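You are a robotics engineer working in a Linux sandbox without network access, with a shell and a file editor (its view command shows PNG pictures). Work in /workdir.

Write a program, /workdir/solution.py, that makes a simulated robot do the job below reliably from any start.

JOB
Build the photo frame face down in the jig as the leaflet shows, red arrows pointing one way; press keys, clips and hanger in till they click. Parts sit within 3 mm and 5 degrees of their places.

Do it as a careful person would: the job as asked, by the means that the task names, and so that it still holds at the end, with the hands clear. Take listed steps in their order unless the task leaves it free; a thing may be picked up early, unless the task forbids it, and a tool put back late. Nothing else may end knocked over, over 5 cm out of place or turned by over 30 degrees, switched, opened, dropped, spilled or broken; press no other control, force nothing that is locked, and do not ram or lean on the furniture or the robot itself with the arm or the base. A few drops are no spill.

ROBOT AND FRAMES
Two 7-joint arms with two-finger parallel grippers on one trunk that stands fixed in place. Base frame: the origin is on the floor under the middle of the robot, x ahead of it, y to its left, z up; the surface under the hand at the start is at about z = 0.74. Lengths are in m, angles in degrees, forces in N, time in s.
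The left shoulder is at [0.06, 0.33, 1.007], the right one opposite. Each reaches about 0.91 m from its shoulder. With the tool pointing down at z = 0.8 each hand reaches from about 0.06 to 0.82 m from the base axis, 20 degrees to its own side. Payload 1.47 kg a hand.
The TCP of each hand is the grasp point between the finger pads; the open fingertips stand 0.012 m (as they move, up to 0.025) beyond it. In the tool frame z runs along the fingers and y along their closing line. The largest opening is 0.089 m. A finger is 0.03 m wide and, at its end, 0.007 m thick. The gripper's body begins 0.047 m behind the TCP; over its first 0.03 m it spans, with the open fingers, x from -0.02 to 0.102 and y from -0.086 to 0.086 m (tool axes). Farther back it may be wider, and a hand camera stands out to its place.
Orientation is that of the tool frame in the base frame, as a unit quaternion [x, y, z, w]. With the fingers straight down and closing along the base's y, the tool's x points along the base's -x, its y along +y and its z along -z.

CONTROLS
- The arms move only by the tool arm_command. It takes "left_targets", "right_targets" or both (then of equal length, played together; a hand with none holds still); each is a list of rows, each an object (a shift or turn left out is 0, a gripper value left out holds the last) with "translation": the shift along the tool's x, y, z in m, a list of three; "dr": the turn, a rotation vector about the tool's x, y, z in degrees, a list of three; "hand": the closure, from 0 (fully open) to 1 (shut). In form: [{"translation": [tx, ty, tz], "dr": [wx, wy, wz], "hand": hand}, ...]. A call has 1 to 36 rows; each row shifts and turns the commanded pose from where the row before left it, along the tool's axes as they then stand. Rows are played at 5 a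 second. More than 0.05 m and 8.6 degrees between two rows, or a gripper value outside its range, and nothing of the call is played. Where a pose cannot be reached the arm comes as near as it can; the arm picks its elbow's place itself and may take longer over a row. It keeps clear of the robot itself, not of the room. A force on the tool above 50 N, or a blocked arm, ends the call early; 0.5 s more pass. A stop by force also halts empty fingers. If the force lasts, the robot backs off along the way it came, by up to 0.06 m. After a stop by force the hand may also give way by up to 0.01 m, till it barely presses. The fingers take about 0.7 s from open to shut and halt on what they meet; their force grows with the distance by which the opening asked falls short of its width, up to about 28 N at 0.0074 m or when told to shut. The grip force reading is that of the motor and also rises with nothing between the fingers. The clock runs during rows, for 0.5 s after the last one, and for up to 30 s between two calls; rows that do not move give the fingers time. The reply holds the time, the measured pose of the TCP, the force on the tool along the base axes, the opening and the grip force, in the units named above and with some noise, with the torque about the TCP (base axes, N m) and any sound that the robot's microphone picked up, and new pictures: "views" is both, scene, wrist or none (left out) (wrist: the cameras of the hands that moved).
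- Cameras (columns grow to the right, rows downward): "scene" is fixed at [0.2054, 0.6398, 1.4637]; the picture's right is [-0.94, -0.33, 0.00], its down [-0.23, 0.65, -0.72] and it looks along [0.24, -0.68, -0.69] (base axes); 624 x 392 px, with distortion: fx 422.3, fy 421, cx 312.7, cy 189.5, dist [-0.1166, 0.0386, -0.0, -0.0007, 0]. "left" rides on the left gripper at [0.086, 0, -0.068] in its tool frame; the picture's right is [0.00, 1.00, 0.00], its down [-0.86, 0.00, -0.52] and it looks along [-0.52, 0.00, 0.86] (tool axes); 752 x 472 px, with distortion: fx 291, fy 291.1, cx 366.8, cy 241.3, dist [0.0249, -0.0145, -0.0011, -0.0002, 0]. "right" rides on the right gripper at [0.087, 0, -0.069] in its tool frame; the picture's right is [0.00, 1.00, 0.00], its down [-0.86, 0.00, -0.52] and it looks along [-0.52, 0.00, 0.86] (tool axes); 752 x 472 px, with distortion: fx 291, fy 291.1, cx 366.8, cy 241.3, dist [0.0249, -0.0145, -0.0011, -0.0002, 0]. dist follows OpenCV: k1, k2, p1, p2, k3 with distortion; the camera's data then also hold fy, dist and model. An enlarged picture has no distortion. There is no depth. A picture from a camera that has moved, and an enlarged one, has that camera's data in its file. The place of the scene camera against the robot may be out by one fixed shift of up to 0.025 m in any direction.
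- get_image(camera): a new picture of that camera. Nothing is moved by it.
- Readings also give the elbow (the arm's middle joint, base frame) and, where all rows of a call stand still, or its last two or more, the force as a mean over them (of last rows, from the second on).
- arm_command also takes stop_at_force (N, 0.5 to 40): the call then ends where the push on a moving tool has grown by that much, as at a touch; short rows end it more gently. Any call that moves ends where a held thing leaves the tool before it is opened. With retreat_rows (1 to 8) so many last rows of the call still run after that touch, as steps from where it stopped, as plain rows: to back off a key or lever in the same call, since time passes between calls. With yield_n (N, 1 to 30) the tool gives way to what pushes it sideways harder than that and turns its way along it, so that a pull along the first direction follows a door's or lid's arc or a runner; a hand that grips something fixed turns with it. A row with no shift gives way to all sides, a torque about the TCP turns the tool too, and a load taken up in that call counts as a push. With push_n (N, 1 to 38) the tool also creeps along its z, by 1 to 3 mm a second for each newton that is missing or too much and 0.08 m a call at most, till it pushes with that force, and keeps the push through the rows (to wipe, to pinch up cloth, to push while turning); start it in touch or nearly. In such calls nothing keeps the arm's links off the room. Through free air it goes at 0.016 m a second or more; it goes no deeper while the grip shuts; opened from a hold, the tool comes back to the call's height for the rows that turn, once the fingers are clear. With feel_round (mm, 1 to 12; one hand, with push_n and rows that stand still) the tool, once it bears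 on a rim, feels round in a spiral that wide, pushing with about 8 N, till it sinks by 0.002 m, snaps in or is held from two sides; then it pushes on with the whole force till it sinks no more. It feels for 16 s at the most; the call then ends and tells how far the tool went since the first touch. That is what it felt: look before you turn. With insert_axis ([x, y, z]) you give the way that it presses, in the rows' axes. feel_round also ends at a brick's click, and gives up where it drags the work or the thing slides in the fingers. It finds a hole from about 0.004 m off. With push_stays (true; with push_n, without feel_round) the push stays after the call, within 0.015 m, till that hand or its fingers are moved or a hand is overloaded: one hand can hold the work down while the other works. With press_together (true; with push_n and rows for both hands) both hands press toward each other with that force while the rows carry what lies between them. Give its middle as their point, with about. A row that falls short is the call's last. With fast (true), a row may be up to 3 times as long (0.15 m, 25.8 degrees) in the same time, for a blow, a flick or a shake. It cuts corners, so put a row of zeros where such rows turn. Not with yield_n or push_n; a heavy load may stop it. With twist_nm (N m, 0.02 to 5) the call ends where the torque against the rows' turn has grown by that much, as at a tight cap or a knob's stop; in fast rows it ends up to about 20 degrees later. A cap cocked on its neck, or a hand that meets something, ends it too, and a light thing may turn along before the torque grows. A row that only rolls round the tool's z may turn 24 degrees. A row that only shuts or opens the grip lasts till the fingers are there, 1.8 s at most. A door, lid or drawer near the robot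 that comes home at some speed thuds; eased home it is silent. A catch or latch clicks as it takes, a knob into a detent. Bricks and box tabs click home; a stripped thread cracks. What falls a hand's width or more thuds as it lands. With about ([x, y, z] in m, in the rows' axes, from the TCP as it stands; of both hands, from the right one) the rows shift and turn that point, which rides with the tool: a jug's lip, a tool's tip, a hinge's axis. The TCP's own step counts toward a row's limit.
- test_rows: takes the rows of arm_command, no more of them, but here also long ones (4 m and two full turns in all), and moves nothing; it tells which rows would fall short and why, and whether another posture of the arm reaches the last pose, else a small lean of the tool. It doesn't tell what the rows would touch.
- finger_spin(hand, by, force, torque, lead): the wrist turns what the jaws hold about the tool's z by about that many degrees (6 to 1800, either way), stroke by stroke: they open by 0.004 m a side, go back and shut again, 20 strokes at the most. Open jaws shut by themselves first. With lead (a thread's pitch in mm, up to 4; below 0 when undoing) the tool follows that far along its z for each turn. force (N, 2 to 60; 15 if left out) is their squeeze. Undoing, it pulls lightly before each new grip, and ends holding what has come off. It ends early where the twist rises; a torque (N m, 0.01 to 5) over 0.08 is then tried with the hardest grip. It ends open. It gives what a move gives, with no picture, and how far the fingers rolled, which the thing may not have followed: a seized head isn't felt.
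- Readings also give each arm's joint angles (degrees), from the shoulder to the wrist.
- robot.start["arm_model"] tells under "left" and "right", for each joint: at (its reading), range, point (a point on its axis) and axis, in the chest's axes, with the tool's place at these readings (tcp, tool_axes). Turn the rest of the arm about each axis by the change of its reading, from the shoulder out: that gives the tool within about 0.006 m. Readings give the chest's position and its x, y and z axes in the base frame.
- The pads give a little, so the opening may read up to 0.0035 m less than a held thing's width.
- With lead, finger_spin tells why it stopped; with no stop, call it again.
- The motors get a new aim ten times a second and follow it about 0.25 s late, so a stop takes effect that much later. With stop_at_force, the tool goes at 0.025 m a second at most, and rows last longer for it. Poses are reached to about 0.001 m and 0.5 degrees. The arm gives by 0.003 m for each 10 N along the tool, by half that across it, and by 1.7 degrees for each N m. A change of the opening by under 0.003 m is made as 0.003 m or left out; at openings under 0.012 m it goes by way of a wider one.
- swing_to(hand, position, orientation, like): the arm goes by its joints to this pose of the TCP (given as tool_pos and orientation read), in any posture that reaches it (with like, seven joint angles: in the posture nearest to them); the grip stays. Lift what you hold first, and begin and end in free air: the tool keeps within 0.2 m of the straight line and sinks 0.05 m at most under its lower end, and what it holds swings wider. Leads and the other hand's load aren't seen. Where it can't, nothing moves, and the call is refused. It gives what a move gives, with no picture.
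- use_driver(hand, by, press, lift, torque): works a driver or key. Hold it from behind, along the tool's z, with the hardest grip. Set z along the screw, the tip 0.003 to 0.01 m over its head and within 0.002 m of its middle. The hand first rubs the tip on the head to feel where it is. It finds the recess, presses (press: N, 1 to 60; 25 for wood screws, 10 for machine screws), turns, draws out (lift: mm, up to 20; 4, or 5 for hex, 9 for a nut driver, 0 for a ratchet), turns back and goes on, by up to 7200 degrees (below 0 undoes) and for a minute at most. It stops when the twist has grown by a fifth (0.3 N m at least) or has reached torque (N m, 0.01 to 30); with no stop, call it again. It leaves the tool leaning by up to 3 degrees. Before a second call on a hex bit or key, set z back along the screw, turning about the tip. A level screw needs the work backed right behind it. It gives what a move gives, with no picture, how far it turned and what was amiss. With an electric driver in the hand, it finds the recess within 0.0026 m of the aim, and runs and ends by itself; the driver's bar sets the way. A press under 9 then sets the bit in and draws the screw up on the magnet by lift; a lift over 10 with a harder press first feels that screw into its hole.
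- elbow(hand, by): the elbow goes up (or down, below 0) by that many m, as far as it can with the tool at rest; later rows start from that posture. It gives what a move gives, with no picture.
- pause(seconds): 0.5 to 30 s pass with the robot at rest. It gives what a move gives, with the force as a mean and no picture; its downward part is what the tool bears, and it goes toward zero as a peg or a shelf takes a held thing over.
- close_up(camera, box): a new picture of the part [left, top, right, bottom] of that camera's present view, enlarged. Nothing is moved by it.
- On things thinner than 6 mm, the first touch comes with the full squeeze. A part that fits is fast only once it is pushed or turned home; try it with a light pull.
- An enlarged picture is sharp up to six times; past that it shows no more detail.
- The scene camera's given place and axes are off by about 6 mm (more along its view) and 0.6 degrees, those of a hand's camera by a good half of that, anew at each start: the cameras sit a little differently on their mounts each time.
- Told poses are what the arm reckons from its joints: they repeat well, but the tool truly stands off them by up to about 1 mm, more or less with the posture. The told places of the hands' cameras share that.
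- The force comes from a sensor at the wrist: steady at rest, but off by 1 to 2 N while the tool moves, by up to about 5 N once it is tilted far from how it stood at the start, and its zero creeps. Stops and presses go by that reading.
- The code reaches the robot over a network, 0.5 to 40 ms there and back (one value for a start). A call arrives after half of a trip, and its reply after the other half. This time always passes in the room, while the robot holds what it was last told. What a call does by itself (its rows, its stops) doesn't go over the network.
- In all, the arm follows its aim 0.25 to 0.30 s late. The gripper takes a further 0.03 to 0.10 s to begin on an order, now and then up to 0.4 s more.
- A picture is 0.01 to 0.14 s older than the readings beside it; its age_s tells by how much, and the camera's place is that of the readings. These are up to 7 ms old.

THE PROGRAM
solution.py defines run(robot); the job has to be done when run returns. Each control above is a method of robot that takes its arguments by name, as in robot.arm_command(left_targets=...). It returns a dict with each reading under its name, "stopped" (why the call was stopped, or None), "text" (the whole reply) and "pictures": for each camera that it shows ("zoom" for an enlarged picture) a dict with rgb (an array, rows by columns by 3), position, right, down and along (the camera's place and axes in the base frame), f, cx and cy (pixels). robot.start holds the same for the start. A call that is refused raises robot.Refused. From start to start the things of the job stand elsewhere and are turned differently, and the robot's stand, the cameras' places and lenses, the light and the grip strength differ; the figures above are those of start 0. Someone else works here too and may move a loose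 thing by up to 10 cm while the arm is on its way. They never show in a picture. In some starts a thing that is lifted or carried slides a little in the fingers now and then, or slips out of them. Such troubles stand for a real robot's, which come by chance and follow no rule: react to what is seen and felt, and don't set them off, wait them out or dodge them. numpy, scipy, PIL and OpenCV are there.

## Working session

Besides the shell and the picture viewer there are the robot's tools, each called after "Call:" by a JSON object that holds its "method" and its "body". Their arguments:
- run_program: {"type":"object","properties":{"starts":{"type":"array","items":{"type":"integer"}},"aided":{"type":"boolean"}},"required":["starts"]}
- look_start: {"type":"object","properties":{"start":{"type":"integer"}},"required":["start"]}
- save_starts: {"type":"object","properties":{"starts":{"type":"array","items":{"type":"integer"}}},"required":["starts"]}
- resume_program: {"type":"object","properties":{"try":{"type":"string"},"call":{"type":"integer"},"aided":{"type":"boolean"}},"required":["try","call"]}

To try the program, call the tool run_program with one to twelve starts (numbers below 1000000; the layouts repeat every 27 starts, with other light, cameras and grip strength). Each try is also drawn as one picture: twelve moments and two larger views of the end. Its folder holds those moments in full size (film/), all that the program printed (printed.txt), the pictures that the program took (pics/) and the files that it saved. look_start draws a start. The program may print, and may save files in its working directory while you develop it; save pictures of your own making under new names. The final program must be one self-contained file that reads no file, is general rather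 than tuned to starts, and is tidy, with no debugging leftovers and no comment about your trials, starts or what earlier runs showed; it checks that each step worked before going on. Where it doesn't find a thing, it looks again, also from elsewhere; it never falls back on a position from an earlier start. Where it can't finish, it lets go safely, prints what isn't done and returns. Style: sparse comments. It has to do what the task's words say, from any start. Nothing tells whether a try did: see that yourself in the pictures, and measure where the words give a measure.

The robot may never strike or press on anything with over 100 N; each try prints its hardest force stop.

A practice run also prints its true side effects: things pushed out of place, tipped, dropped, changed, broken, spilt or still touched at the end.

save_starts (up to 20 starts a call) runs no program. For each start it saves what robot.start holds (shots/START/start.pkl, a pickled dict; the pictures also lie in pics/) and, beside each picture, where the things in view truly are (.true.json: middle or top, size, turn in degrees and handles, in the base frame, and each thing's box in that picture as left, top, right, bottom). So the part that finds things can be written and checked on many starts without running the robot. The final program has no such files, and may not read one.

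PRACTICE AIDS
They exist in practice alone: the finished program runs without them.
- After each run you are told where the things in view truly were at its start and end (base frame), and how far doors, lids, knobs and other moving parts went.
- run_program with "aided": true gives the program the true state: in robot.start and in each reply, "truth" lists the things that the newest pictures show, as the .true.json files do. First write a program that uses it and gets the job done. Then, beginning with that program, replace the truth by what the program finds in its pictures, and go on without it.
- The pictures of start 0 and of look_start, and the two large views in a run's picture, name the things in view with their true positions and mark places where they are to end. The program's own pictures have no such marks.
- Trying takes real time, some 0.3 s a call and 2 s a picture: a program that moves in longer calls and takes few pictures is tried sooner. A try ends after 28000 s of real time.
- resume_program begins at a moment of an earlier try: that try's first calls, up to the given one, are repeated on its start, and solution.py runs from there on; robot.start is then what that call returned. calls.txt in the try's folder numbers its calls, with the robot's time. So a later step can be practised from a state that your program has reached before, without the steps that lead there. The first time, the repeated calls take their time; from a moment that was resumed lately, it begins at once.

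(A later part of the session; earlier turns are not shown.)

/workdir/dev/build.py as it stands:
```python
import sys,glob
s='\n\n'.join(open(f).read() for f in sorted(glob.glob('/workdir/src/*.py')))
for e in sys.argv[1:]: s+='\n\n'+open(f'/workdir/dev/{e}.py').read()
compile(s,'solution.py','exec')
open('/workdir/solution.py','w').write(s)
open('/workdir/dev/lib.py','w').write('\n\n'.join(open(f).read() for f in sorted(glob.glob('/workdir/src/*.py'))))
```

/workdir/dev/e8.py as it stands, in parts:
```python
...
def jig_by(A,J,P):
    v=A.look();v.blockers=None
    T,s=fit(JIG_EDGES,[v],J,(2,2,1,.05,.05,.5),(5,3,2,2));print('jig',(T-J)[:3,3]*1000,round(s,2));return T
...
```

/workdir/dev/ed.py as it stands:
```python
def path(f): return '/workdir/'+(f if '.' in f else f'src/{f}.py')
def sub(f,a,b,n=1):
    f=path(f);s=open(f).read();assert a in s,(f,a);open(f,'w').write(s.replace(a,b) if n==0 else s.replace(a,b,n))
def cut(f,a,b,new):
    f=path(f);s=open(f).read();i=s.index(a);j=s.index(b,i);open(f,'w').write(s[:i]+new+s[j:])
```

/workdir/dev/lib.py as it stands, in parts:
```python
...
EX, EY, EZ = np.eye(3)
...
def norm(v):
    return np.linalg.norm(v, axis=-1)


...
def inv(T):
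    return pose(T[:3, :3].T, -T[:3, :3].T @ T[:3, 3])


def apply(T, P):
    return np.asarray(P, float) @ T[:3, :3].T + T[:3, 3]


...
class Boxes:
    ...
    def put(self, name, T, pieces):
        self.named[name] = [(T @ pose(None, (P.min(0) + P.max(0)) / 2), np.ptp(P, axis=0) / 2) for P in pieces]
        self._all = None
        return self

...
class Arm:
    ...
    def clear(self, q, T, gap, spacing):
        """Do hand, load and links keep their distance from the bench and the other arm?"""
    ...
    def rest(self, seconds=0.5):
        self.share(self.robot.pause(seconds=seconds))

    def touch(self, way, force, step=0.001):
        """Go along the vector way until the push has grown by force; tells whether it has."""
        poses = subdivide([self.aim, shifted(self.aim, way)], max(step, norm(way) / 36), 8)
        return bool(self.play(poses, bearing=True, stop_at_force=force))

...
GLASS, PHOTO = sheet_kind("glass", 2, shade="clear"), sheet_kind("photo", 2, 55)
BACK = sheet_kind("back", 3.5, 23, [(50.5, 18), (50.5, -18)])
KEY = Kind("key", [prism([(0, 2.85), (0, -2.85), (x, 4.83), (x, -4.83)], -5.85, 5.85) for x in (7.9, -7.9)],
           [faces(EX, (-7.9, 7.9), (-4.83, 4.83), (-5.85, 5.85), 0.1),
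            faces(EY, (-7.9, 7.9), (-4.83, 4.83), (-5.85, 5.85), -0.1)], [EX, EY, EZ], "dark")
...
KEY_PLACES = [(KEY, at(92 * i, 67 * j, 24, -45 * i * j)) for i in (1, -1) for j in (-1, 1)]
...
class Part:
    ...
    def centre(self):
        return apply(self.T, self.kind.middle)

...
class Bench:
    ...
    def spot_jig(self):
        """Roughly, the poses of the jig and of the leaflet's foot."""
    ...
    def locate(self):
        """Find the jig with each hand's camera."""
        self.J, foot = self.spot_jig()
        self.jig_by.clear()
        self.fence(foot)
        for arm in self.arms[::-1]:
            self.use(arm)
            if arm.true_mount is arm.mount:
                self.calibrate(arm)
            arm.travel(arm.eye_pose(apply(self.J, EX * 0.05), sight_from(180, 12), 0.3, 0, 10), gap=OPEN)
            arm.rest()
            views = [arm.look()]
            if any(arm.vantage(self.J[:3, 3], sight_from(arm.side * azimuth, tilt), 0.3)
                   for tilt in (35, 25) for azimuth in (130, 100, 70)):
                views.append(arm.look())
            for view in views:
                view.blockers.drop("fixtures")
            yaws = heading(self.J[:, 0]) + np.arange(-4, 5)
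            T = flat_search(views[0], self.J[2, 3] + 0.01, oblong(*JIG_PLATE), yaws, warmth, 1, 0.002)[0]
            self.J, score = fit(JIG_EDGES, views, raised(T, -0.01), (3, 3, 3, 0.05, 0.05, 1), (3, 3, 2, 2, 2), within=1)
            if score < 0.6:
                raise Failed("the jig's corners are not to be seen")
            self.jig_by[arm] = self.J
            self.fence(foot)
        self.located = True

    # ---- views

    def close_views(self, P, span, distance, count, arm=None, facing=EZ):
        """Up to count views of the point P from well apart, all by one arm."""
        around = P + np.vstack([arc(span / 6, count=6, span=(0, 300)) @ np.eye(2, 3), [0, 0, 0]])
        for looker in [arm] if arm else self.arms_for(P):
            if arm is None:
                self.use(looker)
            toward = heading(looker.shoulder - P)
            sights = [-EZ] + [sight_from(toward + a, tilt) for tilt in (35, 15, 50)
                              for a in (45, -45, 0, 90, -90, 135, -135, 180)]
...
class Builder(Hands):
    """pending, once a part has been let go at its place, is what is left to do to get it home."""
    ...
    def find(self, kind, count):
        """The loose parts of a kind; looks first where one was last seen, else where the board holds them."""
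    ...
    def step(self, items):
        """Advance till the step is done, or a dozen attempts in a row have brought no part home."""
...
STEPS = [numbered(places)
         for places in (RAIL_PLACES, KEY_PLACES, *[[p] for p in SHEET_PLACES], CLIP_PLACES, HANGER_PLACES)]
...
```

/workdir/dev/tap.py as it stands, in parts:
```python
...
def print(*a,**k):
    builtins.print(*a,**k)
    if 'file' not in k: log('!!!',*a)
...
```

```bash
cd /workdir && grep -n "work_loose" -A14 src/h_hands.py | sed -n 1,30p; cat > dev/e17.py <<'E'
def _run(robot):
    b=Builder(robot);arm=b.arms[1];arm.rest();print(arm.force)
E
python3 dev/build.py tap e17
```

```text
80:            self.work_loose(arm)
81-            raise Failed(f"the {kind.name} was stuck")
82-        self.rise(arm)
83-        arm.check_hold()
84-
85:    def work_loose(self, arm):
86-        """Twist the held part to and fro under a light pull, which may shift the board; let go if it stays fast."""
87-        self.located = False
88-        twists = np.degrees(0.007 / arm.held.size.max()) * np.sin(np.linspace(0, 2 * np.pi, 25))
89-        for _ in range(6):
90-            arm.check_hold()
91-            pulling, pivot = raised(arm.aim, 0.003), (arm.T @ arm.in_hand)[:3, 3]
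92-            arm.play([turned(pulling, turn(EZ, twist), pivot) for twist in twists], bearing=True)
93-            arm.ease()
94-            if not arm.touch(EZ * 0.009, 10, 0.0006):
95-                return
96-        self.let_go(arm)
97-
98-    def take_hold(self, arm, kind, seen, grasp):
99-        """The pads centre the part between them; along them it stays as it was seen."""
```

Call:
{"method": "resume_program", "body": {"try": "032_start212", "call": 897}}

```text
start 212: the program ran to its end; ended at 1644 s after 3 calls; force stops 0; side effects: photo clip is still touched; picture: runs/036_start212/film.png
truly, at the start (base frame, m): short frame rail middle [0.455, 0.155, 0.759], turned 0.0 degrees; long frame rail middle [0.245, 0.013, 0.75], turned 90.0 degrees; short frame rail middle [0.501, 0.226, 0.759], turned 16.0 degrees; long frame rail middle [0.455, 0.299, 0.759], turned 0.0 degrees; small glass pane middle [0.53, -0.297, 0.775], turned 0.0 degrees; mounted photo middle [0.4, -0.297, 0.775], turned 0.0 degrees; photo back middle [0.47, -0.452, 0.776], turned -90.0 degrees; bow tie key middle [0.255, 0.288, 0.746], turned -69.0 degrees; back clip middle [0.618, -0.354, 0.745], turned -157.0 degrees; bow tie key middle [0.394, 0.07, 0.755], turned -149.0 degrees; back clip middle [0.322, -0.374, 0.761], turned 101.0 degrees; bow tie key middle [0.583, 0.102, 0.755], turned 16.0 degrees; back clip middle [0.469, -0.267, 0.754], turned -151.0 degrees; bow tie key middle [0.456, 0.092, 0.755], turned -91.0 degrees; back clip middle [0.553, -0.39, 0.754], turned -101.0 degrees; toothed brass hanger middle [0.374, -0.399, 0.754], turned -54.0 degrees
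truly, at the end (base frame, m): short frame rail middle [0.533, -0.083, 0.768], turned -90.0 degrees; long frame rail middle [0.443, -0.147, 0.768], turned 180.0 degrees; short frame rail middle [0.354, -0.083, 0.768], turned 90.0 degrees; long frame rail middle [0.443, -0.019, 0.768], turned 0.0 degrees; photo back middle [0.444, -0.083, 0.776], turned -90.0 degrees; back clip middle [0.618, -0.354, 0.745], turned -157.0 degrees; bow tie key middle [0.351, -0.15, 0.772], turned 179.0 degrees; back clip middle [0.319, -0.374, 0.761], turned 100.0 degrees; back clip middle [0.468, -0.268, 0.754], turned -152.0 degrees; back clip middle [0.552, -0.391, 0.754], turned -101.0 degrees; toothed brass hanger middle [0.372, -0.4, 0.754], turned -54.0 degrees; keepsake plate middle [0.283, 0.538, 0.75], turned -90.0 degrees; keepsake button middle [0.283, 0.438, 0.75], turned -90.0 degrees; peg holder middle [0.283, 0.498, 0.744], turned -90.0 degrees; photo frame job board middle [0.429, -0.083, 0.757], turned -90.0 degrees; joining jig middle [0.444, -0.083, 0.76], turned -90.0 degrees
[-1.8  3.4  0.1]
calls 3 pics 2 t 1644 cpu 1 real 10
```

```bash
cd /workdir && grep -h "^ *shut " runs/03[02]_*/log.txt runs/029_*/log.txt | tr -d '[]' | awk '{printf "%.1f %s %s %s\n", $5,$2,$3,$4}' | sort -n | awk '{a[NR]=$0} END{print NR; for(i=1;i<=4;i++)print a[i]; for(i=NR-12;i<=NR;i++)print a[i]}'; grep -h "\[15\]" runs/03[02]_*/log.txt | grep stopped | cut -c1-200
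```

```text
777
-5.4 0.016 0.3 -3.1
-4.3 0.0053 0.1 -3.2
-3.8 0.0092 -0.3 -2.3
-2.6 0.016 -0.1 -1.1
3.5 0.0101 -1.2 0.2
3.6 0.0053 -2.5 0.9
3.7 0.0461 0.2 -0.4
3.8 0.0019 -0.2 0.5
3.8 0.026 -0.4 -1.4
3.8 0.03 0.1 -0.5
4.1 0.0019 -0.1 1.9
4.1 0.0112 0.1 1.2
4.2 0.0158 -0.9 0.6
5.5 0.0099 -1. 1.
6.6 0.0299 -1.5 0.7
8.5 0.0021 -0.5 2.3
8.6 0.0021 -1. 1.4
 # 1392 r  [15] [440.3 144.  789.1] [0.8, -0.7, 0.8] 0.0 stopped in row 15 (right hand): the held thing left the tool
 # 1098 r  [15] [ 514.9 -318.3  786.5] [0.0, 0.0, 3.7] 0.0 stopped in row 6 (right hand): the force on the tool passed its limit at 51 N (the readings are from after the stop)
 # 898 r  [15] [ 320.6 -375.   786.7] [-3.0, 0.2, 1.5] 0.0048 stopped in row 7 (right hand): the force on the tool changed by as much as was asked
```

```bash
cd /workdir && cat > dev/t2.py <<'E'
from ed import *
sub('h_hands','arm.touch(EZ * 0.009, 10, 0.0006)','arm.touch(EZ * 0.009, 12, 0.0006)',0)
sub('g_bench','''        self.J, foot = self.spot_jig()
        self.jig_by.clear()
''','''        before = self.jig_by.get(self.arms[0])
        self.J, foot = self.spot_jig()
        self.jig_by.clear()
''')
sub('g_bench','''        self.located = True

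''','''        self.located = True
        if before is not None:
            self.follow_board(self.J @ inv(before))

    def follow_board(self, motion):
        """What lies on the board has moved along with it."""
        for part in self.loose:
            if part.centre[2] > self.J[2, 3] and norm(apply(motion, part.centre) - part.centre) > 0.003:
                part.T = motion @ part.T
                self.room.put(part, part.T, part.kind.boxes)

''')
E
cd dev && python3 t2.py && cd ..; cat runs/032_start201/printed.txt; grep -n -B6 -A40 "!!!.*short rail slipped" runs/032_start201/log.txt | grep -v "swing_to\|fit[0-9]* marks" | cut -c1-170 | head -60
```

```text
Looking again: the short rail slipped out.
The frame is built.
calls 1425 pics 250 t 2707 cpu 430 real 3609
101-> pick #223 <short rail [ 10. 309.  10.] up [-0.    0.01  1.  ] > <G left w30.0 1.82 z[ 0.  0. -1.] in[ 0.    3.   38.67]>
102- fit27 short rail [v49 v50] 1.00 [0.24 0.57 0.8 ] [-0.14 -0.33 -0.04] 
103- # 235 l  [3.5] [504.6 279.8 788.1] [0.2, -0.6, 0.4] 0.036 
104- shut 0.03 [ 0.5 -0.9  0.4]
105- # 237 l  [15] [504.7 280.  797.6] [0.3, -0.9, 0.4] 0.0293 
106- # 238 l  [] [503.9 279.7 799.7] [0.6, -0.9, 0.3] 0.0 stopped in row 1 (left hand): the held thing left the tool
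107:!!! Looking again: the short rail slipped out.
108-> inspect_fallen #242 [ 10. 309.   4.] short rail
110-< inspect_fallen <short rail [ 10. 309.  11.] up [-0.01 -0.05  1.  ] > 5.7s
111-> gather #250 short rail 1 [ 10. 309.   4.]
112-> direct_grasp #250 <short rail [ 10. 309.  11.] up [-0.01 -0.05  1.  ] > T[-89.   0.  10.] [<<run_path>.Grip object at 0x7fdc17f3c410>] 0.003
113-< direct_grasp <G left w30.0 1.58 z[ 0.17  0.   -0.98] in[ 7.18  3.   42.66]> 0.2s
114-> pick #250 <short rail [ 10. 309.  11.] up [-0.01 -0.05  1.  ] > <G left w30.0 1.58 z[ 0.17  0.   -0.98] in[ 7.18  3.   42.66]>
115- fit28 short rail [v53 v54] 1.00 [ 0.36  0.06 -0.22] [ 0.65 -0.19 -0.03] 
116- # 258 l  [3.5] [490.6 280.9 790.2] [0.2, -0.7, 0.6] 0.0353 
117- shut 0.03 [ 0.7 -0.7  0.9]
118- # 260 l  [15] [490.6 281.  798.8] [0.4, -0.7, 0.1] 0.03 
119-> put_rail #261 left T[-89.   0.  10.]
127- fit36 short rail [v57] 0.92 [ 0.28 -0.13  0.08] [-0.26  0.1  -0.3 ] 
128- # 271 l  [5] [401.4 -47.9 813.3] [0.2, -0.7, 0.3] 0.03 
129- # 272 l  [5] [403.3 -48.2 810.8] [0.5, -0.3, 0.5] 0.03 
130- # 273 l  [5] [403.6 -47.8 799.8] [1.0, -0.2, 1.1] 0.03 stopped in row 15 (left hand): the force on the tool changed by as much as was asked
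131-< put_rail True 0.3s
132-> misplaced #276 4
140- fit44 long rail [v58 v59] 0.94 [ 0.27 -0.32  0.77] [-0.44 -0.45 -0.03] 
141- fit45 long rail [v58 v59] 0.95 [-0.77 -0.59  0.07] [-0.08 -0.   -0.1 ] 
142- fit46 short rail [v58 v59] 0.79 [-0.11 -1.39  0.82] [0.08 0.04 0.12] 
143- fit47 short rail [v58 v59] 0.99 [-0.38  0.39  0.35] [0.07 0.35 0.04] 
144-< misplaced [] 0.3s
145-> gather #283 key 4 [-100.  250.    5.]
146-> direct_grasp #283 <key [-173.   76.    7.] up [-0.  0.  1.] > T[ 92. -67.  24.] [<<run_path>.Grip object at 0x7fdc17f3d090> <<run_path>.Grip object at 0x7fdc17c4c51
147-< direct_grasp <G left w9.7 1.82 z[ 0.  0. -1.] in[ 5.    0.   24.99]> 0.3s
```

```bash
cd /workdir && cat src/f_find.py
```

```text
# ---------------------------------------------------------------- finding things in pictures

def warmth(rgb):
    r, _, b = np.moveaxis(rgb + 4, -1, 0)
    return ramp((r - b) / (r + b), 0.02, 0.1)


def paleness(rgb):
    return ramp(rgb.min(-1), 130, 170)


def dullness(rgb):
    """Low on the dark, colourless plastic of keys and clips."""
    return np.log(np.ptp(rgb, axis=-1) + 0.3 * rgb.max(-1) + 4)


def yellowness(rgb):
    r, g, b = np.moveaxis(rgb, -1, 0)
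    return (np.minimum(r, g) - b - 0.6 * np.abs(r - 1.15 * g)) / (g + 25)


def edge_field(image, scale):
    """Strength (0 to 1) times the doubled-angle direction of the picture's edges."""
    image = np.atleast_3d(image)
    gx, gy = [np.atleast_3d(cv2.Sobel(image, cv2.CV_32F, i, 1 - i)) / 4 for i in (1, 0)]
    field = np.dstack([np.sum(gx * gx - gy * gy, 2), np.sum(2 * gx * gy, 2)])
    return field / (norm(field) + scale ** 2)[..., None]


def colour_edges(rgb):
    return edge_field(rgb, 0.05 * norm(rgb) + 5)


def shrunk(image, times, blur=0.7):
    small = cv2.resize(image, None, fx=1 / times, fy=1 / times, interpolation=cv2.INTER_AREA)
    return cv2.GaussianBlur(small, (0, 0), blur)


def flat_search(view, z, outline, yaws, colour, count, cell):
    """Likeliest poses at the height z of a flat shape with the given outline (mm)."""
    corners = np.array(list(itertools.product(*[(0, n) for n in view.rgb.shape[1::-1]])))
    middle = view.on_level(np.array(view.rgb.shape[1::-1]) / 2, z)[:2]
    seen = np.clip(view.on_level(corners, z)[:, :2], middle - 0.42, middle + 0.42)
    radius = int(norm(outline).max() * MM / cell) + 4
    low = seen.min(0) - radius * cell
    size = 2 * (np.ptp(seen, axis=0) / cell + 2 * radius).astype(int)
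    X, Y = np.meshgrid(*[low[i] + (np.arange(size[i]) - 0.5) * cell / 2 for i in (0, 1)])
    uv = view.project(np.dstack([X, Y, np.full_like(X, z)]))
    rgb = sample(view.smooth, uv)
    region = 0.1 * (colour(rgb) - 0.7) if colour else np.zeros(X.shape)
    scene = shrunk((np.dstack([colour_edges(rgb), region]) * view.shows(uv)[..., None]).astype(np.float32), 2)
    best, best_yaw = -np.inf, 0
    for yaw in yaws:
        shape = np.zeros((4 * radius + 2,) * 2, np.float32)
        corners = outline @ turn(EZ, yaw)[:2, :2].T * 2 * MM / cell + 2 * radius + 0.5
        cv2.fillPoly(shape, [np.round(corners * 8).astype(np.int32)], 1, shift=3)
        shape = cv2.GaussianBlur(shape, (0, 0), 0.7)
        pattern = shrunk(np.dstack([edge_field(shape, 0.3), shape]), 2)
        score = cv2.matchTemplate(scene, pattern, cv2.TM_CCORR) / np.sum(pattern[..., :2] ** 2)
        best, best_yaw = np.maximum(best, score), np.where(score > best, yaw, best_yaw)
    found = []
    for _ in range(count):
        row, column = np.unravel_index(best.argmax(), best.shape)
        place = low + (np.array([column, row]) + radius) * cell
        found.append(pose(turn(EZ, best_yaw[row, column]), [*place, z]))
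        covered = outline @ found[-1][:2, :2].T * MM / cell + [column, row]
        cv2.fillPoly(best, [np.round(covered).astype(np.int32)], -1)
    return found


def shows_arrow(view, P, radius):
    """Is there a red mark within radius of the point P?"""
    steps = np.linspace(-1, 1, 21) * (radius + 0.012)
    offsets = np.stack(np.meshgrid(steps, steps, 0), -1).reshape(-1, 3)
    r, g, _ = (sample(view.smooth, view.project(P + offsets)) + 8).T
    return (r / g)[norm(offsets) < radius].max() > max(1.6, 1.25 * np.median(r / g))


def in_full_view(kind, view, T):
    """One where nearly all of the outline can be seen, else about the share that can."""
    return min(1, 0.12 + len(visible_outline(kind.model, view, T)[0]) / max(len(kind.model.outline(view, T)[0]), 1))


def fit_flat(kind, views, T):
    """Pose and support of a rail or sheet whose top the first view shows about at T; it may lie tilted."""
    top = apply(T, EZ * kind.size[2])
    ray = (top - views[0].eye) / (top - views[0].eye)[2]
    rounds = reaches(views[0], top, 5, 4, 3, 2, 1.2, 0.6, 0.6)
    best = (T, 0)
    for roll, dz in itertools.product((0, 22, -22), (0, -0.009, 0.009)) if len(views) > 1 else [(0, 0)]:
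        start = shifted(turned(T, turn(T[:3, 0], roll), top), ray * dz)
        best = best_of([best, fit(kind.model, views, start, (5, 5, 6, 10, 8, 3), rounds, frame=T, slack=0.4)])
        if best[1] > 0.93:
            break
    return best


def fit_tilted(kind, views, T, mat):
    """Pose and support of a rail that lies along T, but maybe beside it, and rolled or pitched on other things."""
    fields = [cv2.GaussianBlur(colour_edges(view.smooth), (0, 0), 2) for view in views]
    P, R = apply(T, EZ * kind.size[2]), turn(EZ, heading(T[:, 0]))
    ray = (P - views[0].eye) / (P - views[0].eye)[2]
    steps = np.array(list(itertools.product(range(-36, 37, 4), range(-40, 41, 2), range(12, 52, 3)))) * MM
    shifts = steps[:, :2] @ R.T[:2] + np.outer(mat + steps[:, 2] - P[2], ray)
    starts = []
    for yaw, pitch, roll in itertools.product((0, 180), range(-10, 11, 5), range(-45, 46, 15)):
        S = pose(R @ turn(EZ, yaw) @ turn(EY, pitch) @ turn(EX, roll), P) @ pose(None, -EZ * kind.size[2])
        total = 0
        for view, field in zip(views, fields):
            X, n = kind.model.outline(view, S, 14)
            edges = sample(field, view.project(apply(S, X) + shifts[:, None]))
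            total = total + np.einsum("ijk,kj->i", edges, [n[:, 0] ** 2 - n[:, 1] ** 2, 2 * n[:, 0] * n[:, 1]]) / len(n)
        starts.append((shifted(S, shifts[total.argmax()]), total.max()))
    rounds = reaches(views[0], P, 4, 3, 2, 1.2, 0.6, 0.6)
    fits = [fit(kind.model, views, S, (4, 4, 4, 6, 4, 3), rounds, frame=S, slack=0.4)
            for S, _ in sorted(starts, key=lambda start: -start[1])[:8]]
    return best_of((S, score * in_full_view(kind, views[0], S)) for S, score in fits)


def flat_poses(views, kinds, mat):
    """Rails or sheets that the views may show, as (score, kind, pose), the likeliest first."""
    found = []
    for kind in kinds:
        colour = {GLASS: None, PHOTO: paleness}.get(kind, warmth)
        for z in (-0.002,) if kind in RAILS else (0.025, 0):
            for T in flat_search(views[0], mat + z + kind.size[2], kind.rim, range(0, 360 if kind in RAILS else 180, 3),
                                 colour, 5 if kind in RAILS else 3, 0.003):
                T, score = fit_flat(kind, views, raised(T, -kind.size[2]))
                found.append((score * in_full_view(kind, views[0], T), kind, T))
    return sorted(found, key=lambda f: -f[0])


def leaflet_foot(view, J):
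    """Where, behind the jig at J, the leaflet's pale lower edge stands on the table."""
    x, y, yaw = [a.ravel() for a in np.meshgrid(np.arange(160, 320, 2.5), np.arange(-150, 151, 10), np.arange(-20, 21))]
    s, a = np.linspace(-210, 210, 29), np.radians(yaw)
    line = np.stack([x[:, None] - np.outer(np.sin(a), s), y[:, None] + np.outer(np.cos(a), s),
                     np.full((len(x), len(s)), -7)], -1)
    table, paper = [np.log(sample(view.smooth[..., 0], view.project(apply(J, (line + EX * d) * MM))) + 10)
                    for d in (-3, 3)]
    score = np.clip(paper - table, -0.5, 0.5).mean(1)
    best = score > score.max() - 0.003
    foot = J @ at(x[best].mean(), y[best].mean(), -7, yaw[best].mean())
    ends = view.project(apply(foot, np.outer([1, -1], EY * 0.22)))
    return foot if score.max() > 0.25 and ((ends > 0) & (ends < view.rgb.shape[1::-1])).all() else None


def spots(view, z, shade):
    """Small patches that stand out as a dark or a brass part would: (score, pixel) of each."""
    scale = 1 / view.pixels_per_mm(view.on_level(np.array(view.rgb.shape[1::-1]) / 2, z))
    rgb = cv2.resize(view.smooth, None, fx=scale, fy=scale, interpolation=cv2.INTER_AREA)
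    sign, length = (-dullness(rgb), 41) if shade == "dark" else (2 * np.maximum(yellowness(rgb), 0.1), 65)
    sign = cv2.morphologyEx(cv2.medianBlur(sign, 3), cv2.MORPH_OPEN, disc(2 if shade == "dark" else 1))
    ground = cv2.morphologyEx(sign, cv2.MORPH_OPEN, disc(11))
    for a in np.radians(np.arange(0, 180, 15)):
        line, end = np.zeros((length, length), np.uint8), np.round(np.array([np.cos(a), np.sin(a)]) * (length // 2))
        cv2.line(line, *[tuple((length // 2 + s * end).astype(int).tolist()) for s in (1, -1)], 1)
        ground = np.maximum(ground, cv2.morphologyEx(sign, cv2.MORPH_OPEN, line | line[::-1, ::-1]))
    score = cv2.GaussianBlur(np.minimum(sign - ground, 0.6), (0, 0), 3.5 if shade == "dark" else 5)
    found = []
    for row, column in np.argwhere((score == cv2.dilate(score, disc(9))) & (score > 0.07)):
        uv = (np.array([column, row]) + 0.5) / scale - 0.5
        patch = rgb[max(row - 3, 0):row + 4, max(column - 3, 0):column + 4]
        if shade == "dark":
            grey = ramp(-np.ptp(patch, axis=2) / (patch.max(2) + 40), -0.24, -0.12)
            likeness = np.mean(grey * ramp(-patch.max(2), -190, -140))
        else:
            likeness = ramp(np.percentile(yellowness(patch), 70), 0.2, 0.45)
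        if view.shows(uv):
            found.append((float(score[row, column] * likeness), uv))
    return found


def attitudes(kind, resting):
    """Rotations to try: those in which the part rests on a level top, or all of them."""
    if resting:
        downs = {KEY: [-EZ, EX, EY], CLIP: [-EZ, EZ, (0.96, 0.08, 0.28), (-0.96, 0.08, 0.28)],
                 HANGER: [-EZ, EZ, EY]}[kind]
    else:
        k = np.arange(90) + 0.5
        downs = np.array([turn(EZ, 137.5 * i) @ [np.sqrt(1 - z * z), 0, z] for i, z in zip(k, 1 - k / 45)])
        downs = downs[{KEY: (downs[:, 0] > -0.1) & (downs[:, 1] > -0.1), CLIP: np.abs(downs[:, 1]) < 0.9,
                       HANGER: (downs[:, 1] > -0.1) & (np.abs(downs[:, 0]) < 0.6)}[kind]]
    return [turn(EZ, yaw) @ axes(np.cross(down, (0.6, 0.7, 0.2)), -unit(down)).T
            for down in downs for yaw in range(0, 360, 8 if kind is HANGER else 15)]


class Sighting:
    """Several close views of one place, in which a small part's pose is searched."""
    HALF, PER_MM, FINE = 24, 1.5, 5

    def __init__(self, views, P, shade):
        self.views, self.P = views, P
        self.radius = int((17 if shade == "dark" else 26) * self.PER_MM)
        steps = np.arange(-10, 10.1, 0.8) * MM
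        self.offsets = np.stack(np.meshgrid(steps, steps, steps), -1).reshape(-1, 3)
        self.scenes, self.cells, self.scales = [], [], []
        n = 2 * (self.radius + self.HALF) + 1
        line = (np.arange(n * self.FINE) + 0.5) / self.FINE - n / 2
        for view in views:
            scale, centre = self.PER_MM / view.pixels_per_mm(P), view.project(P)
            uv = centre + np.dstack(np.meshgrid(line, line)) / scale
            rgb = sample(view.smooth, uv)
            if shade == "dark":
                region = ramp(-np.ptp(rgb, axis=2) / (rgb.max(2) + 30), -0.19, -0.1) * ramp(-rgb.max(2), -190, -140)
            else:
                region = np.maximum(ramp(yellowness(rgb), 0.15, 0.35), 0.7 * ramp(rgb[..., :2].min(2), 235, 250))
            scene = np.dstack([3 * colour_edges(rgb), 0.25 * (region - 0.6)]) * view.shows(uv)[..., None]
            cell = np.clip(np.round((view.project(P + self.offsets) - centre) * scale) + self.HALF, 0, 2 * self.HALF)
            self.scenes.append(shrunk(scene.astype(np.float32), self.FINE))
            self.cells.append((cell @ [1, 2 * self.HALF + 1]).astype(int))
            self.scales.append(scale)

    def match(self, kind, R):
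        T, total = pose(R, self.P - R @ kind.middle), 0
        for view, scene, cells, scale in zip(self.views, self.scenes, self.cells, self.scales):
            shape, centre = np.zeros((4 * self.radius + 2,) * 2, np.float32), view.project(self.P)
            for P in kind.solid.placed(T):
                uv = (view.project(P) - centre) * 2 * scale + 2 * self.radius + 0.5
                cv2.fillConvexPoly(shape, cv2.convexHull(np.round(uv * 8).astype(np.int32)), 1, shift=3)
            shape = shrunk(shape, 2, 0.3)
            pattern = np.dstack([edge_field(shape, 0.5), shape])
            total = total + cv2.matchTemplate(scene, pattern, cv2.TM_CCORR).ravel()[cells]
        return total.max(), shifted(T, self.offsets[total.argmax()])

    def best(self, kind, resting):
        matches = sorted((self.match(kind, R) for R in attitudes(kind, resting)), key=lambda m: -m[0])
        tried, best = [], (None, 0)
        for _, T in matches:
            if any(angle(T @ twin, other) < 20 for twin in kind.twins for other in tried):
                continue
            tried.append(T)
            per_mm = self.views[0].pixels_per_mm(self.P)
            rounds = reaches(self.views[0], self.P, 1.8, 1.3, 0.9, 0.6, 0.35, 0.2)
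            T, score = fit(kind.model, self.views, T, (3, 3, 3, 15, 15, 15), rounds, within=0.15 * per_mm)
            shown = 1 - np.mean([view.blockers.hide(view.eye, apply(T, kind.solid.points)) for view in self.views])
            best = best_of([best, (T, score * ramp(shown, 0.3, 0.6))])
            if best[1] > 0.92 or len(tried) == (5 if resting else 10):
                break
        return best
```

```bash
cd /workdir && grep -n "^> gather\|^< gather\|inspect_small \(None\|<\)" runs/032_start201/log.txt | cut -c1-110 | awk 'NR>8' | head -70
```

```text
27: < inspect_small <key [-128.  337.    6.] up [-0.    0.01  1.  ] > 1.7s
29: < inspect_small <key [-133.  208.    7.] up [-0. -0.  1.] > 1.8s
31: < inspect_small <key [-189.  176.   -3.] up [ 0.01 -0.02  1.  ] > 2.0s
32:< gather None 7.4s
33:> gather #119 long rail 2 [  0. 270.   5.]
56:> gather #157 long rail 1 [  0. 270.   5.]
77:> gather #190 short rail 2 [  0. 270.   5.]
98:> gather #223 short rail 1 [  0. 270.   5.]
111:> gather #250 short rail 1 [ 10. 309.   4.]
145:> gather #283 key 4 [-100.  250.    5.]
175:> gather #334 key 3 [-100.  250.    5.]
209:> gather #389 key 2 [-100.  250.    5.]
237:> gather #444 key 1 [-100.  250.    5.]
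290:> gather #529 glass 1 [  85. -215.    5.]
316:> gather #587 photo 1 [ -45. -215.    5.]
346:> gather #647 back 1 [  25. -370.    5.]
373:> gather #709 clip 4 [-110. -230.    5.]
375: < inspect_small <clip [ -97. -160.    5.] up [-0.96 -0.08 -0.27] > 1.7s
377: < inspect_small <clip [ -85. -353.    5.] up [-0.96 -0.08 -0.27] > 1.8s
379: < inspect_small <clip [-174. -146.    5.] up [-0.96 -0.07 -0.28] > 1.8s
381: < inspect_small None 18.5s
383: < inspect_small None 17.1s
386: < inspect_small None 17.8s
388: < inspect_small None 18.6s
390: < inspect_small None 18.1s
392: < inspect_small None 16.0s
396: < inspect_small <hanger [ 157. -271.    1.] up [ 0.25 -0.44  0.86] > 12.9s
398: < inspect_small None 19.0s
400: < inspect_small None 18.2s
403: < inspect_small None 17.3s
405: < inspect_small None 17.5s
407: < inspect_small None 17.6s
409: < inspect_small None 17.2s
411: < inspect_small None 17.6s
413: < inspect_small None 16.6s
415: < inspect_small None 16.9s
418: < inspect_small None 17.3s
421: < inspect_small None 18.2s
425: < inspect_small None 18.4s
428: < inspect_small None 18.0s
429:< gather None 367.9s
448:< inspect_small <clip [-76. 149.   5.] up [-0.96 -0.06 -0.27] > 1.4s
449:> gather #1064 clip 4 [-73. 145.   4.]
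451: < inspect_small <clip [-187. -417.   -4.] up [ 0.95 -0.09 -0.28] > 1.5s
452:< gather None 3.2s
487:> gather #1174 clip 3 [-110. -230.    5.]
518:> gather #1231 clip 2 [-110. -230.    5.]
557:> gather #1284 clip 1 [-110. -230.    5.]
576:< inspect_small <clip [-75. 149.   5.] up [ 0.96 -0.07 -0.28] > 1.5s
577:> gather #1321 clip 1 [-76. 146.   4.]
616:> gather #1380 hanger 1 [-110. -350.    5.]
```

```bash
cd /workdir; grep -n -B8 -A22 "> draw_key" runs/032_start203/log.txt | grep -v "fit[0-9]* marks\|swing_to" | cut -c1-190 | head -36
```

```text
242- # 469 r  [8] [ 450.4 -104.1  803.1] [-1.4, -1.4, 9.2] 0.016 
243- # 470 r  [1] [ 450.4 -104.   803.2] [0.1, 0.3, 0.4] 0.016 
244-< put_small True 0.5s
245-# 477 r  [2] [486.3 -99.  802.4] [0.2, 0.2, 0.6] 0.0 stopped in row 17 (right hand): the force on the tool changed by as much as was asked
246-# 478 r  [3] [486.4 -98.9 802.3] [-0.8, -0.4, 3.2] 0.0 
247-# 483 r  [2] [452.4 -98.2 802.5] [0.2, 0.3, 0.4] 0.0 stopped in row 16 (right hand): the force on the tool changed by as much as was asked
248-# 484 r  [3] [452.5 -98.7 802.4] [0.5, 1.2, 2.8] 0.0 
249-heights right [0.09] lean 0
250:> draw_key #486 T[-92. -67.  24.]
258- # 499 l  [3.5] [455.2 -12.9 799.6] [-0.4, 0.0, -0.2] 0.036 
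259- shut 0.0301 [0.5 0.6 0. ]
266- # 509 l  [12] [454.5 -12.1 807.3] [-0.1, -0.1, -0.6] 0.0301 
267- # 515 r  [3.5] [ 466.8 -112.9  803.2] [0.3, 0.4, 0.2] 0.016 
268- shut 0.0 [0.4 0.4 0.2]
269- # 519 l  [10] [455.  -10.7 799.9] [-1.5, 0.1, 8.1] 0.0301 
270-!!! Looking again: the fingers did not close on the key.
271-> gather #525 key 2 [-91. -68.  24.]
```

```bash
cd /workdir && cat > dev/e18.py <<'E'
def _run(robot):
    CAP[0]=robot.start['time']+1200
    b=Builder(robot);b.home.update(STEPS[0]);b.home.update(list(STEPS[1].items())[:2])
    b.unpressed={n:T for n,(k,T) in list(STEPS[1].items())[:2]}
    b.locate();b.stocked=True
    for k in (GLASS,PHOTO,BACK,KEY): b.find(k,1)
    b.pending=functools.partial(b.draw_key,KEY_PLACES[2][1])
    b.step(STEPS[1]);print(list(b.home),b.unpressed)
E
python3 dev/build.py tap e18
```

```text
(no output)
```

Call:
{"method": "resume_program", "body": {"try": "032_start203", "call": 486}}

```text
start 203: the program ran to its end; ended at 2003 s after 690 calls; force stops 0; side effects: photo key is still touched; picture: runs/037_start203/film.png
truly, at the start (base frame, m): short frame rail middle [0.555, 0.205, 0.759], turned 0.0 degrees; long frame rail middle [0.494, 0.102, 0.759], turned 176.0 degrees; short frame rail middle [0.555, 0.277, 0.759], turned 0.0 degrees; long frame rail middle [0.555, 0.349, 0.759], turned 0.0 degrees; small glass pane middle [0.63, -0.247, 0.775], turned 0.0 degrees; mounted photo middle [0.5, -0.247, 0.775], turned 0.0 degrees; photo back middle [0.57, -0.402, 0.776], turned -90.0 degrees; bow tie key middle [0.414, 0.19, 0.755], turned 28.0 degrees; back clip middle [0.559, -0.154, 0.754], turned 107.0 degrees; bow tie key middle [0.66, 0.253, 0.755], turned 96.0 degrees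; back clip middle [0.439, -0.35, 0.754], turned 153.0 degrees; bow tie key middle [0.506, 0.421, 0.746], turned -9.0 degrees; back clip middle [0.362, -0.488, 0.745], turned -122.0 degrees; bow tie key middle [0.387, 0.412, 0.745], turned -14.0 degrees; back clip middle [0.438, -0.414, 0.754], turned 86.0 degrees; toothed brass hanger middle [0.357, -0.16, 0.75], turned -168.0 degrees
truly, at the end (base frame, m): short frame rail middle [0.635, -0.033, 0.768], turned -90.0 degrees; long frame rail middle [0.547, -0.097, 0.768], turned 180.0 degrees; short frame rail middle [0.457, -0.033, 0.768], turned 90.0 degrees; long frame rail middle [0.547, 0.031, 0.768], turned 0.0 degrees; small glass pane middle [0.63, -0.247, 0.775], turned 0.0 degrees; mounted photo middle [0.5, -0.247, 0.775], turned 0.0 degrees; photo back middle [0.57, -0.402, 0.776], turned -90.0 degrees; back clip middle [0.559, -0.154, 0.754], turned 107.0 degrees; bow tie key middle [0.638, -0.1, 0.773], turned 90.0 degrees; back clip middle [0.439, -0.35, 0.754], turned 153.0 degrees; bow tie key middle [0.458, 0.033, 0.784], turned 0.0 degrees; back clip middle [0.362, -0.488, 0.745], turned -122.0 degrees; bow tie key middle [0.454, -0.1, 0.773], turned 180.0 degrees; back clip middle [0.439, -0.414, 0.754], turned 86.0 degrees; toothed brass hanger middle [0.357, -0.161, 0.75], turned -169.0 degrees; joining jig middle [0.546, -0.033, 0.76], turned -90.0 degrees
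Looking again: the key was the wrong way up.
Looking again: the fingers did not close on the key.
Looking again: the key does not go in.
Looking again: the key was the wrong way up.
y(subdivide([self.aim, pose(self.aim[:3, :3], self.T[:3, 3])], 0.005, 8), bearing=True)
    ~~~~~~~~~^^^^^^^^^^^^^^^^^^^^^^^^^^^^^^^^^^^^^^^^^^^^^^^^^^^^^^^^^^^^^^^^^^^^^^^^^^^^^^^^^^^^^^
  File "solution.py", line 724, in play
    reply = self.robot.arm_command(**{self.name + "_targets": rows}, **options)
  File "solution.py", line 2614, in g
    if Tap.t>CAP[0]: raise RuntimeError('practice time cap')
                     ^^^^^^^^^^^^^^^^^^^^^^^^^^^^^^^^^^^^^^^
RuntimeError: practice time cap

calls 690 pics 76 t 2003 cpu 28 real 2685
```

```bash
cd /workdir && grep -v "fit[0-9]* marks\|swing_to\|\[4\] \|direct_grasp\|\[1\] \|\[2\] \|\[3\] \|> gather\|> inspect\|> handover" runs/037_start203/log.txt | sed 's/stopped in row \([0-9]*\) (.* hand): the force on the tool changed by as much as was asked/STOP\1/; s/  */ /g; s/\[ /[/g' | awk '/fit[0-9]* key/{if(m++)next} !/fit[0-9]* key/{m=0} {print}' | cut -c1-260 | sed -n 12,130p
```

```text
 # 101 r [3.5] [466.8 -112.3 803.7] [0.3, 0.5, 0.1] 0.0157 
 # 104 l [12] [455.1 -11.6 812.7] [-0.3, 0.0, -0.9] 0.0301 
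 shut 0.0099 [0.2 0.3 0.2]
 # 107 l [10] [455.4 -11.6 801.5] [-2.6, -0.1, 6.0] 0.0301 
 > set_down #113 right
 # 117 r [2.5] [423.1 130.7 781. ] [0.2, 0.3, 0.7] 0.0099 STOP17
 < inspect_small <key [-135. 176. 6.] up [-0. -0.01 1. ] > 1.8s
!!! Looking again: the key was the wrong way up.
< handover_grasps [<G left w15.8 1.54 z[0. -0.01 1. ] in[6. 0. 26.29]> <G right w15.8 1.48 z[0. 0. -1.] in[6. 0. 26.34]> T[504. -32. 919.]] 0.5s
> pick #133 <key [-135. 176. 6.] up [-0. 0.01 -1. ] > <G left w15.8 1.54 z[0. -0.01 1. ] in[6. 0. 26.29]>
 fit14 key [v28 v29] 0.94 [-0.26 -0.39 0.54] [-0.57 0.48 -0.25] 
 # 146 l [3.5] [416.2 147.4 782.8] [-0.2, 0.1, -0.5] 0.0211 
 shut 0.0 [-1.1 1. 5.2]
!!! Looking again: the fingers did not close on the key.
< inspect_small <key [-129. 170. 6.] up [0.01 -0. 1. ] > 1.6s
> pick #162 <key [-129. 170. 6.] up [-0.01 0. 1. ] > <G left w9.7 1.82 z[0. 0. -1.] in[5. 0. 24.99]>
 fit15 key [v33 v34] 0.96 [-0.23 -0.23 0.08] [-0.86 -0.68 -0.14] 
 # 174 l [3.5] [413.6 141.3 780.3] [-0.2, 0.3, -0.5] 0.0157 
 shut 0.0099 [-0.3 0.3 -0.5]
 # 178 l [12] [414. 141.1 789.3] [-0.2, 0.2, -0.7] 0.0099 
> put_small #179 left T[-92. -67. 24.]
 fit23 key [v37] 0.77 [-0.17 0.05 0.01] [-0.77 0.44 -0.25] 
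 wiggle [1.2 -0.5 0.3] [0. 0.6 0.1]
 wiggle [0.8 -1.2 0. ] [0.3 0.4 0.5]
 wiggle [0.1 -1.1 0. ] [0.1 0.2 0.1]
 wiggle [1.5 0.1 -0.2] [-0.2 0.1 0.3]
 wiggle [1. -0.7 -0.1] [0. 0.2 0.1]
 wiggle [1.6 -1.2 -0.1] [-0.1 0.3 -0.2]
 wiggle [0. 0.3 0.2] [-0.2 0.4 0. ]
 wiggle [0.2 -0.4 0.1] [-0.5 0.2 0. ]
 pecks key left 8 [-0. -0.3 11.6] [0.3 0.2 11.8] [-0.1 0.9 11.5] [-1. -1.2 11.8] [0.6 -1.4 11.7] [-1.9 0.2 11.7] [1.1 0. 11.6] [-0.8 0.1 11.7]
< put_small False 0.9s
> put_small #249 left T[-92. -67. 24.]
 fit31 key [v40] 0.79 [-0.04 0.06 0.02] [-0.38 0.23 -0.1 ] 
 wiggle [0.9 -0.5 0.1] [-0.4 0.5 0.5]
 wiggle [0.7 -0.8 0.1] [-0.1 0.5 0.5]
 wiggle [0.6 -1.2 0.2] [-0.8 0.6 0.7]
 wiggle [0.7 -0.2 0.2] [-0.1 -0.1 0.6]
 wiggle [-0.4 0. -0.1] [-0.3 0. 0.5]
 wiggle [0.6 -1.4 -0.4] [-0.5 0.7 2.6]
 wiggle [0.5 -1.4 0.3] [-0.3 0.3 0.9]
 wiggle [0.2 -1.1 0. ] [-0.3 0.3 0.9]
 pecks key left 8 [-0.3 0.1 12.1] [1.4 -0.6 12.2] [0.4 -0. 12.1] [0.2 -1.6 12.1] [-0.5 -1.1 12.2] [0.6 1.4 12.3] [0.8 1. 12. ] [0.7 -1. 12.1]
< put_small False 0.9s
!!! Looking again: the key does not go in.
> set_down #318 left
 # 321 l [2.5] [409.3 145.3 780.7] [-0.3, 0.0, 0.2] 0.0099 STOP19
> locate #324
< locate None 3.6s
< inspect_small <key [-134. 176. 6.] up [-0.01 -0. 1. ] > 1.5s
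> pick #356 <key [-134. 176. 6.] up [-0.01 -0. 1. ] > <G left w15.8 1.81 z[0. 0. -1.] in[6. 0. 25.14]>
 fit32 key [v49 v50] 1.00 [0.21 0.25 0.65] [0.18 -0.52 0.17] 
 # 365 l [3.5] [408.4 138.2 780.9] [-0.3, 0.0, -0.3] 0.0216 
 shut 0.016 [-0.5 -0.2 -0.4]
 # 369 l [12] [407.8 138.4 790.9] [0.0, 0.0, -0.6] 0.016 
> put_small #370 left T[-92. -67. 24.]
 fit40 key [v53] 0.68 [0.31 -0.06 0.04] [0.02 -2.02 -0.28] 
 wiggle [-0.6 -0.6 -0.1] [-0.3 0. 0.1]
 wiggle [0.3 -0.3 0. ] [-0.1 -0.4 0. ]
 wiggle [-0.2 0.4 -2.7] [0. 0. -0.6]
 pecks key left 3 [0.2 -0. 12.7] [-0.2 -1.1 12.8] [-1.5 -0.8 12.6]
 # 404 l [8] [458. -95.2 804.2] [-0.6, 0.5, 7.9] 0.016 
< put_small True 0.5s
heights right [-0.] lean 0
> draw_key #427 T[-92. -67. 24.]
 # 440 l [3.5] [455.1 -11.7 801.4] [-0.1, -0.1, -0.2] 0.036 
 shut 0.0301 [-0.2 -0.2 -0.3]
 # 450 l [12] [454.8 -12.9 808.9] [-0.2, -0.1, -0.9] 0.0301 
 # 456 r [3.5] [466. -112.9 803.9] [-0.3, 0.1, 0.3] 0.016 
 shut 0.0099 [2.1 0.7 0.2]
 # 462 l [10] [454.5 -12.3 800.6] [-3.0, -1.2, 6.5] 0.0301 
 > set_down #468 right
 # 472 r [2.5] [423.6 129.5 779.7] [0.0, 0.0, 0.8] 0.0099 STOP19
 < inspect_small <key [-135. 177. 6.] up [-0. -0.01 1. ] > 1.4s
!!! Looking again: the key was the wrong way up.
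< handover_grasps [<G left w9.7 1.52 z[0. 0. 1.] in[5. 0. 26.17]> <G right w15.8 1.48 z[0. 0. -1.] in[6. 0. 26.34]> T[507. -32. 924.]] 0.5s
> pick #486 <key [-135. 177. 6.] up [-0. 0.01 -1. ] > <G left w9.7 1.52 z[0. 0. 1.] in[5. 0. 26.17]>
 fit59 key [v61 v62] 0.94 [-0.21 -0.33 -0.31] [-0.82 0.09 0.03] 
 # 498 l [3.5] [407. 146.1 781.5] [-0.1, 0.1, -0.5] 0.0152 
 shut 0.0099 [-0.4 0. -0.6]
 # 502 l [12] [407.6 145.8 790.8] [-0.3, 0.1, -0.6] 0.0099 
> hand_over #503 <G left w9.7 1.52 z[0. 0. 1.] in[5. 0. 26.17]> <G right w15.8 1.48 z[0. 0. -1.] in[6. 0. 26.34]> T[507. -32. 924.]
 fit60 key [v63 v64] 1.00 [-0.9 -0.38 -0.55] [0.55 1.22 -0.32] 
 # 517 r [3.5] [504. -57.2 928.9] [-0.3, 3.7, 0.8] 0.0216 
 shut 0.016 [-0.7 3.5 1.1]
> put_small #524 right T[-92. -67. 24.]
 fit68 key [v67] 0.75 [-0.37 0.02 0.01] [0.11 -1.66 0.12] 
 pecks key right 1 [0.2 0.2 5.7]
 # 538 r [8] [449.6 -103.6 803.3] [-1.2, 0.3, 9.6] 0.016 
< put_small True 0.5s
heights right [1.3] lean 0
> pick #554 <key [-39. 453. -1.] up [-0. -0. 1.] > <G left w15.8 1.79 z[0. 0. -1.] in[6. 0. 25.14]>
 fit69 key [v68 v69] 0.98 [0.29 -0.23 0.05] [-0.76 -0.54 -0.08] 
 # 567 l [3.5] [502.9 425.6 772.1] [-0.2, -0.2, -0.6] 0.0208 
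 shut 0.016 [-0.5 -0.1 -0.7]
 # 571 l [12] [503.2 425.8 780.6] [-0.4, -0.2, -0.9] 0.016 
> put_small #572 left T[-92. 67. 24.]
 fit77 key [v72] 0.75 [-0.31 -0.01 0.02] [0.09 -1.88 0.05] 
 wiggle [0.8 -0.9 -0.3] [-0.2 0. 0. ]
 wiggle [1.4 -1.5 -0.2] [-0.3 -0.3 -0.2]
 wiggle [1.5 -0.9 0. ] [-0.7 0.2 -0.2]
 wiggle [2.9 -1.8 -0.1] [-0.4 -0.2 -0.8]
 wiggle [1.9 -1.3 0.1] [-0.5 0. -0.1]
 wiggle [1.5 -1.3 0.2] [-0.3 -0.1 -0.3]
 wiggle [1.6 -1. -0.1] [-0.3 0.1 -0.7]
 wiggle [1.3 -1.1 -0.2] [-0.4 0.2 -0.1]
 pecks key left 8 [-0.2 0.1 12.6] [0.3 0.3 12.5] [1.3 -0.9 12.4] [-0.2 -0.7 12.5] [1.4 -0.2 12.4] [0.5 -0.5 12.2] [-0.4 -1.9 12.5] [0.3 0.6 12.4]
< put_small False 0.8s
> put_small #653 left T[-92. 67. 24.]
 fit85 key [v75] 0.75 [-0.05 0. 0.01] [0.1 -0.26 -0.12] 
 wiggle [1.8 -1.5 -0.2] [-0.6 0.5 -0.2]
 wiggle [1.3 -1.6 0.1] [-0.2 0. -0.7]
 wiggle [1.9 -0.9 0. ] [-0.3 0. -0.3]
 pecks key left 4 [0. -0.1 12.6] [1.4 -0.6 12.3] [-0.2 -1. 12.4] [0.8 0.5 12.5]
Traceback (most recent call last):
 File "solution.py", line 2700, in run
 try: _run(Tap(robot))
 ~~~~^^^^^^^^^^^^
 File "solution.py", line 2712, in _run
```

```bash
cd /workdir; for d in runs/029_* runs/030_* runs/032_* runs/037_*; do echo -n "${d#runs/} "; grep -h "^ *pecks" $d/log.txt | awk '{printf "%s%s%s ", substr($2,1,1), toupper(substr($3,1,1)), $4}'; echo; done
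```

```text
029_start138 kL1 kL1 kL1 kL1 cL1 cL1 cL8 cL8 cR1 cR1 hR2 
029_start140 kL1 kL1 kL1 kR2 kR1 cL1 cL1 cL1 cR1 hR2 
029_start144 kL1 kL1 kR1 kL1 kL1 cL1 cR2 cL1 cL1 hR2 
029_start145 kL1 kL1 kL1 kR1 kR1 cL1 cR1 cL1 cL1 hL2 
029_start151 kR1 kL1 kL1 kL1 cL1 cL1 cL1 
029_start152 kL1 kL1 kL1 kL6 kR1 cL1 cR1 cL1 cL1 hR2 
029_start153 kL1 kL1 kR1 kL8 kL2 kR1 kL1 cL1 cL2 cL1 cL1 hR2 
029_start154 kR8 kR8 kL1 kL1 kR2 kR1 kL1 cL1 cR1 cR1 cL1 hL2 
029_start157 kR1 kL1 kL1 kR8 kR1 kR1 cL1 cL1 cL1 cR1 hL2 
029_start158 kL1 kR1 kL1 kL1 cL8 cL8 cL8 cL8 cR1 cL1 cL1 cL2 hR3 
029_start159 kR1 kL1 kL1 kL2 kL1 cL1 cL1 cL1 cL1 hR2 
029_start160 kR1 kL1 kL1 kR2 kR1 cL1 cL1 cL1 cR1 hL2 
030_start162 kR1 kL1 kL1 kL1 cL1 cL1 cL1 cL2 hR2 
030_start163 kL1 kL1 kL1 kL1 cL1 cL1 cL1 cL1 hL2 
030_start164 kL1 kL1 kR1 kR1 cL1 cR1 cL1 cR1 hR2 
030_start166 kR1 kL1 kR2 kR1 kL1 cL1 cR1 cR1 cL1 hR2 
030_start168 kR1 kL1 kR1 kR1 cL1 cL1 cL1 cL1 hR2 
030_start169 kR1 kL1 kL1 kR1 kR1 cL1 cL1 cL1 cL1 hL2 
030_start170 kR1 kL1 kL6 kL1 kL1 cL1 cL1 cL1 cL1 hL2 
030_start173 kR1 kL1 kL1 kL1 cL1 cL1 cR1 cL1 hL2 
030_start178 kR1 kL1 kL1 kL1 kR1 cL1 cR1 cL8 cL8 cR1 cL1 hL5 
030_start182 kL1 kR1 kL1 kR1 kR1 cL1 cR1 cL1 cR1 hR2 
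030_start185 
030_start188 kR1 kL1 kL1 kL1 cL1 cL1 cR1 cL1 hR2 
032_start192 kL1 kL1 kL1 kL1 cL1 cL1 cL1 cR1 hR2 
032_start194 kL1 kL1 kL2 kR1 kR1 cL1 cL1 cL1 cL1 hR2 
032_start198 kL1 kL2 kR1 kL1 kL1 cL1 cR1 cL1 cL2 hR2 
032_start201 kL1 kL1 kL1 kL1 cL1 cR1 cL1 cR1 hR2 
032_start202 kR1 kL1 kL1 kL1 cL1 cR1 cL1 cL2 hR2 
032_start203 kL1 kL1 kR2 kL8 kL8 kL8 kL8 kL8 kL8 kL8 kL8 kR6 
032_start204 kR1 kL1 
032_start205 kR1 kL1 kL1 kL1 cL1 cL1 cL1 cL1 hL2 
032_start207 kL1 kL1 kL1 kR2 kR1 cL1 cR1 cL1 cL1 hR2 
032_start208 kR1 kL1 kR1 kR2 kL1 cL1 cR1 cR1 cL1 hL2 
032_start210 kL1 kL1 kL1 kR1 cR1 cL1 cR1 cL1 hR2 
032_start212 kL1 kL1 kL1 kL1 cL1 cL1 cL1 cL1 hL2 
037_start203 kL8 kL8 kL3 kR1 kL8 kL4 
```

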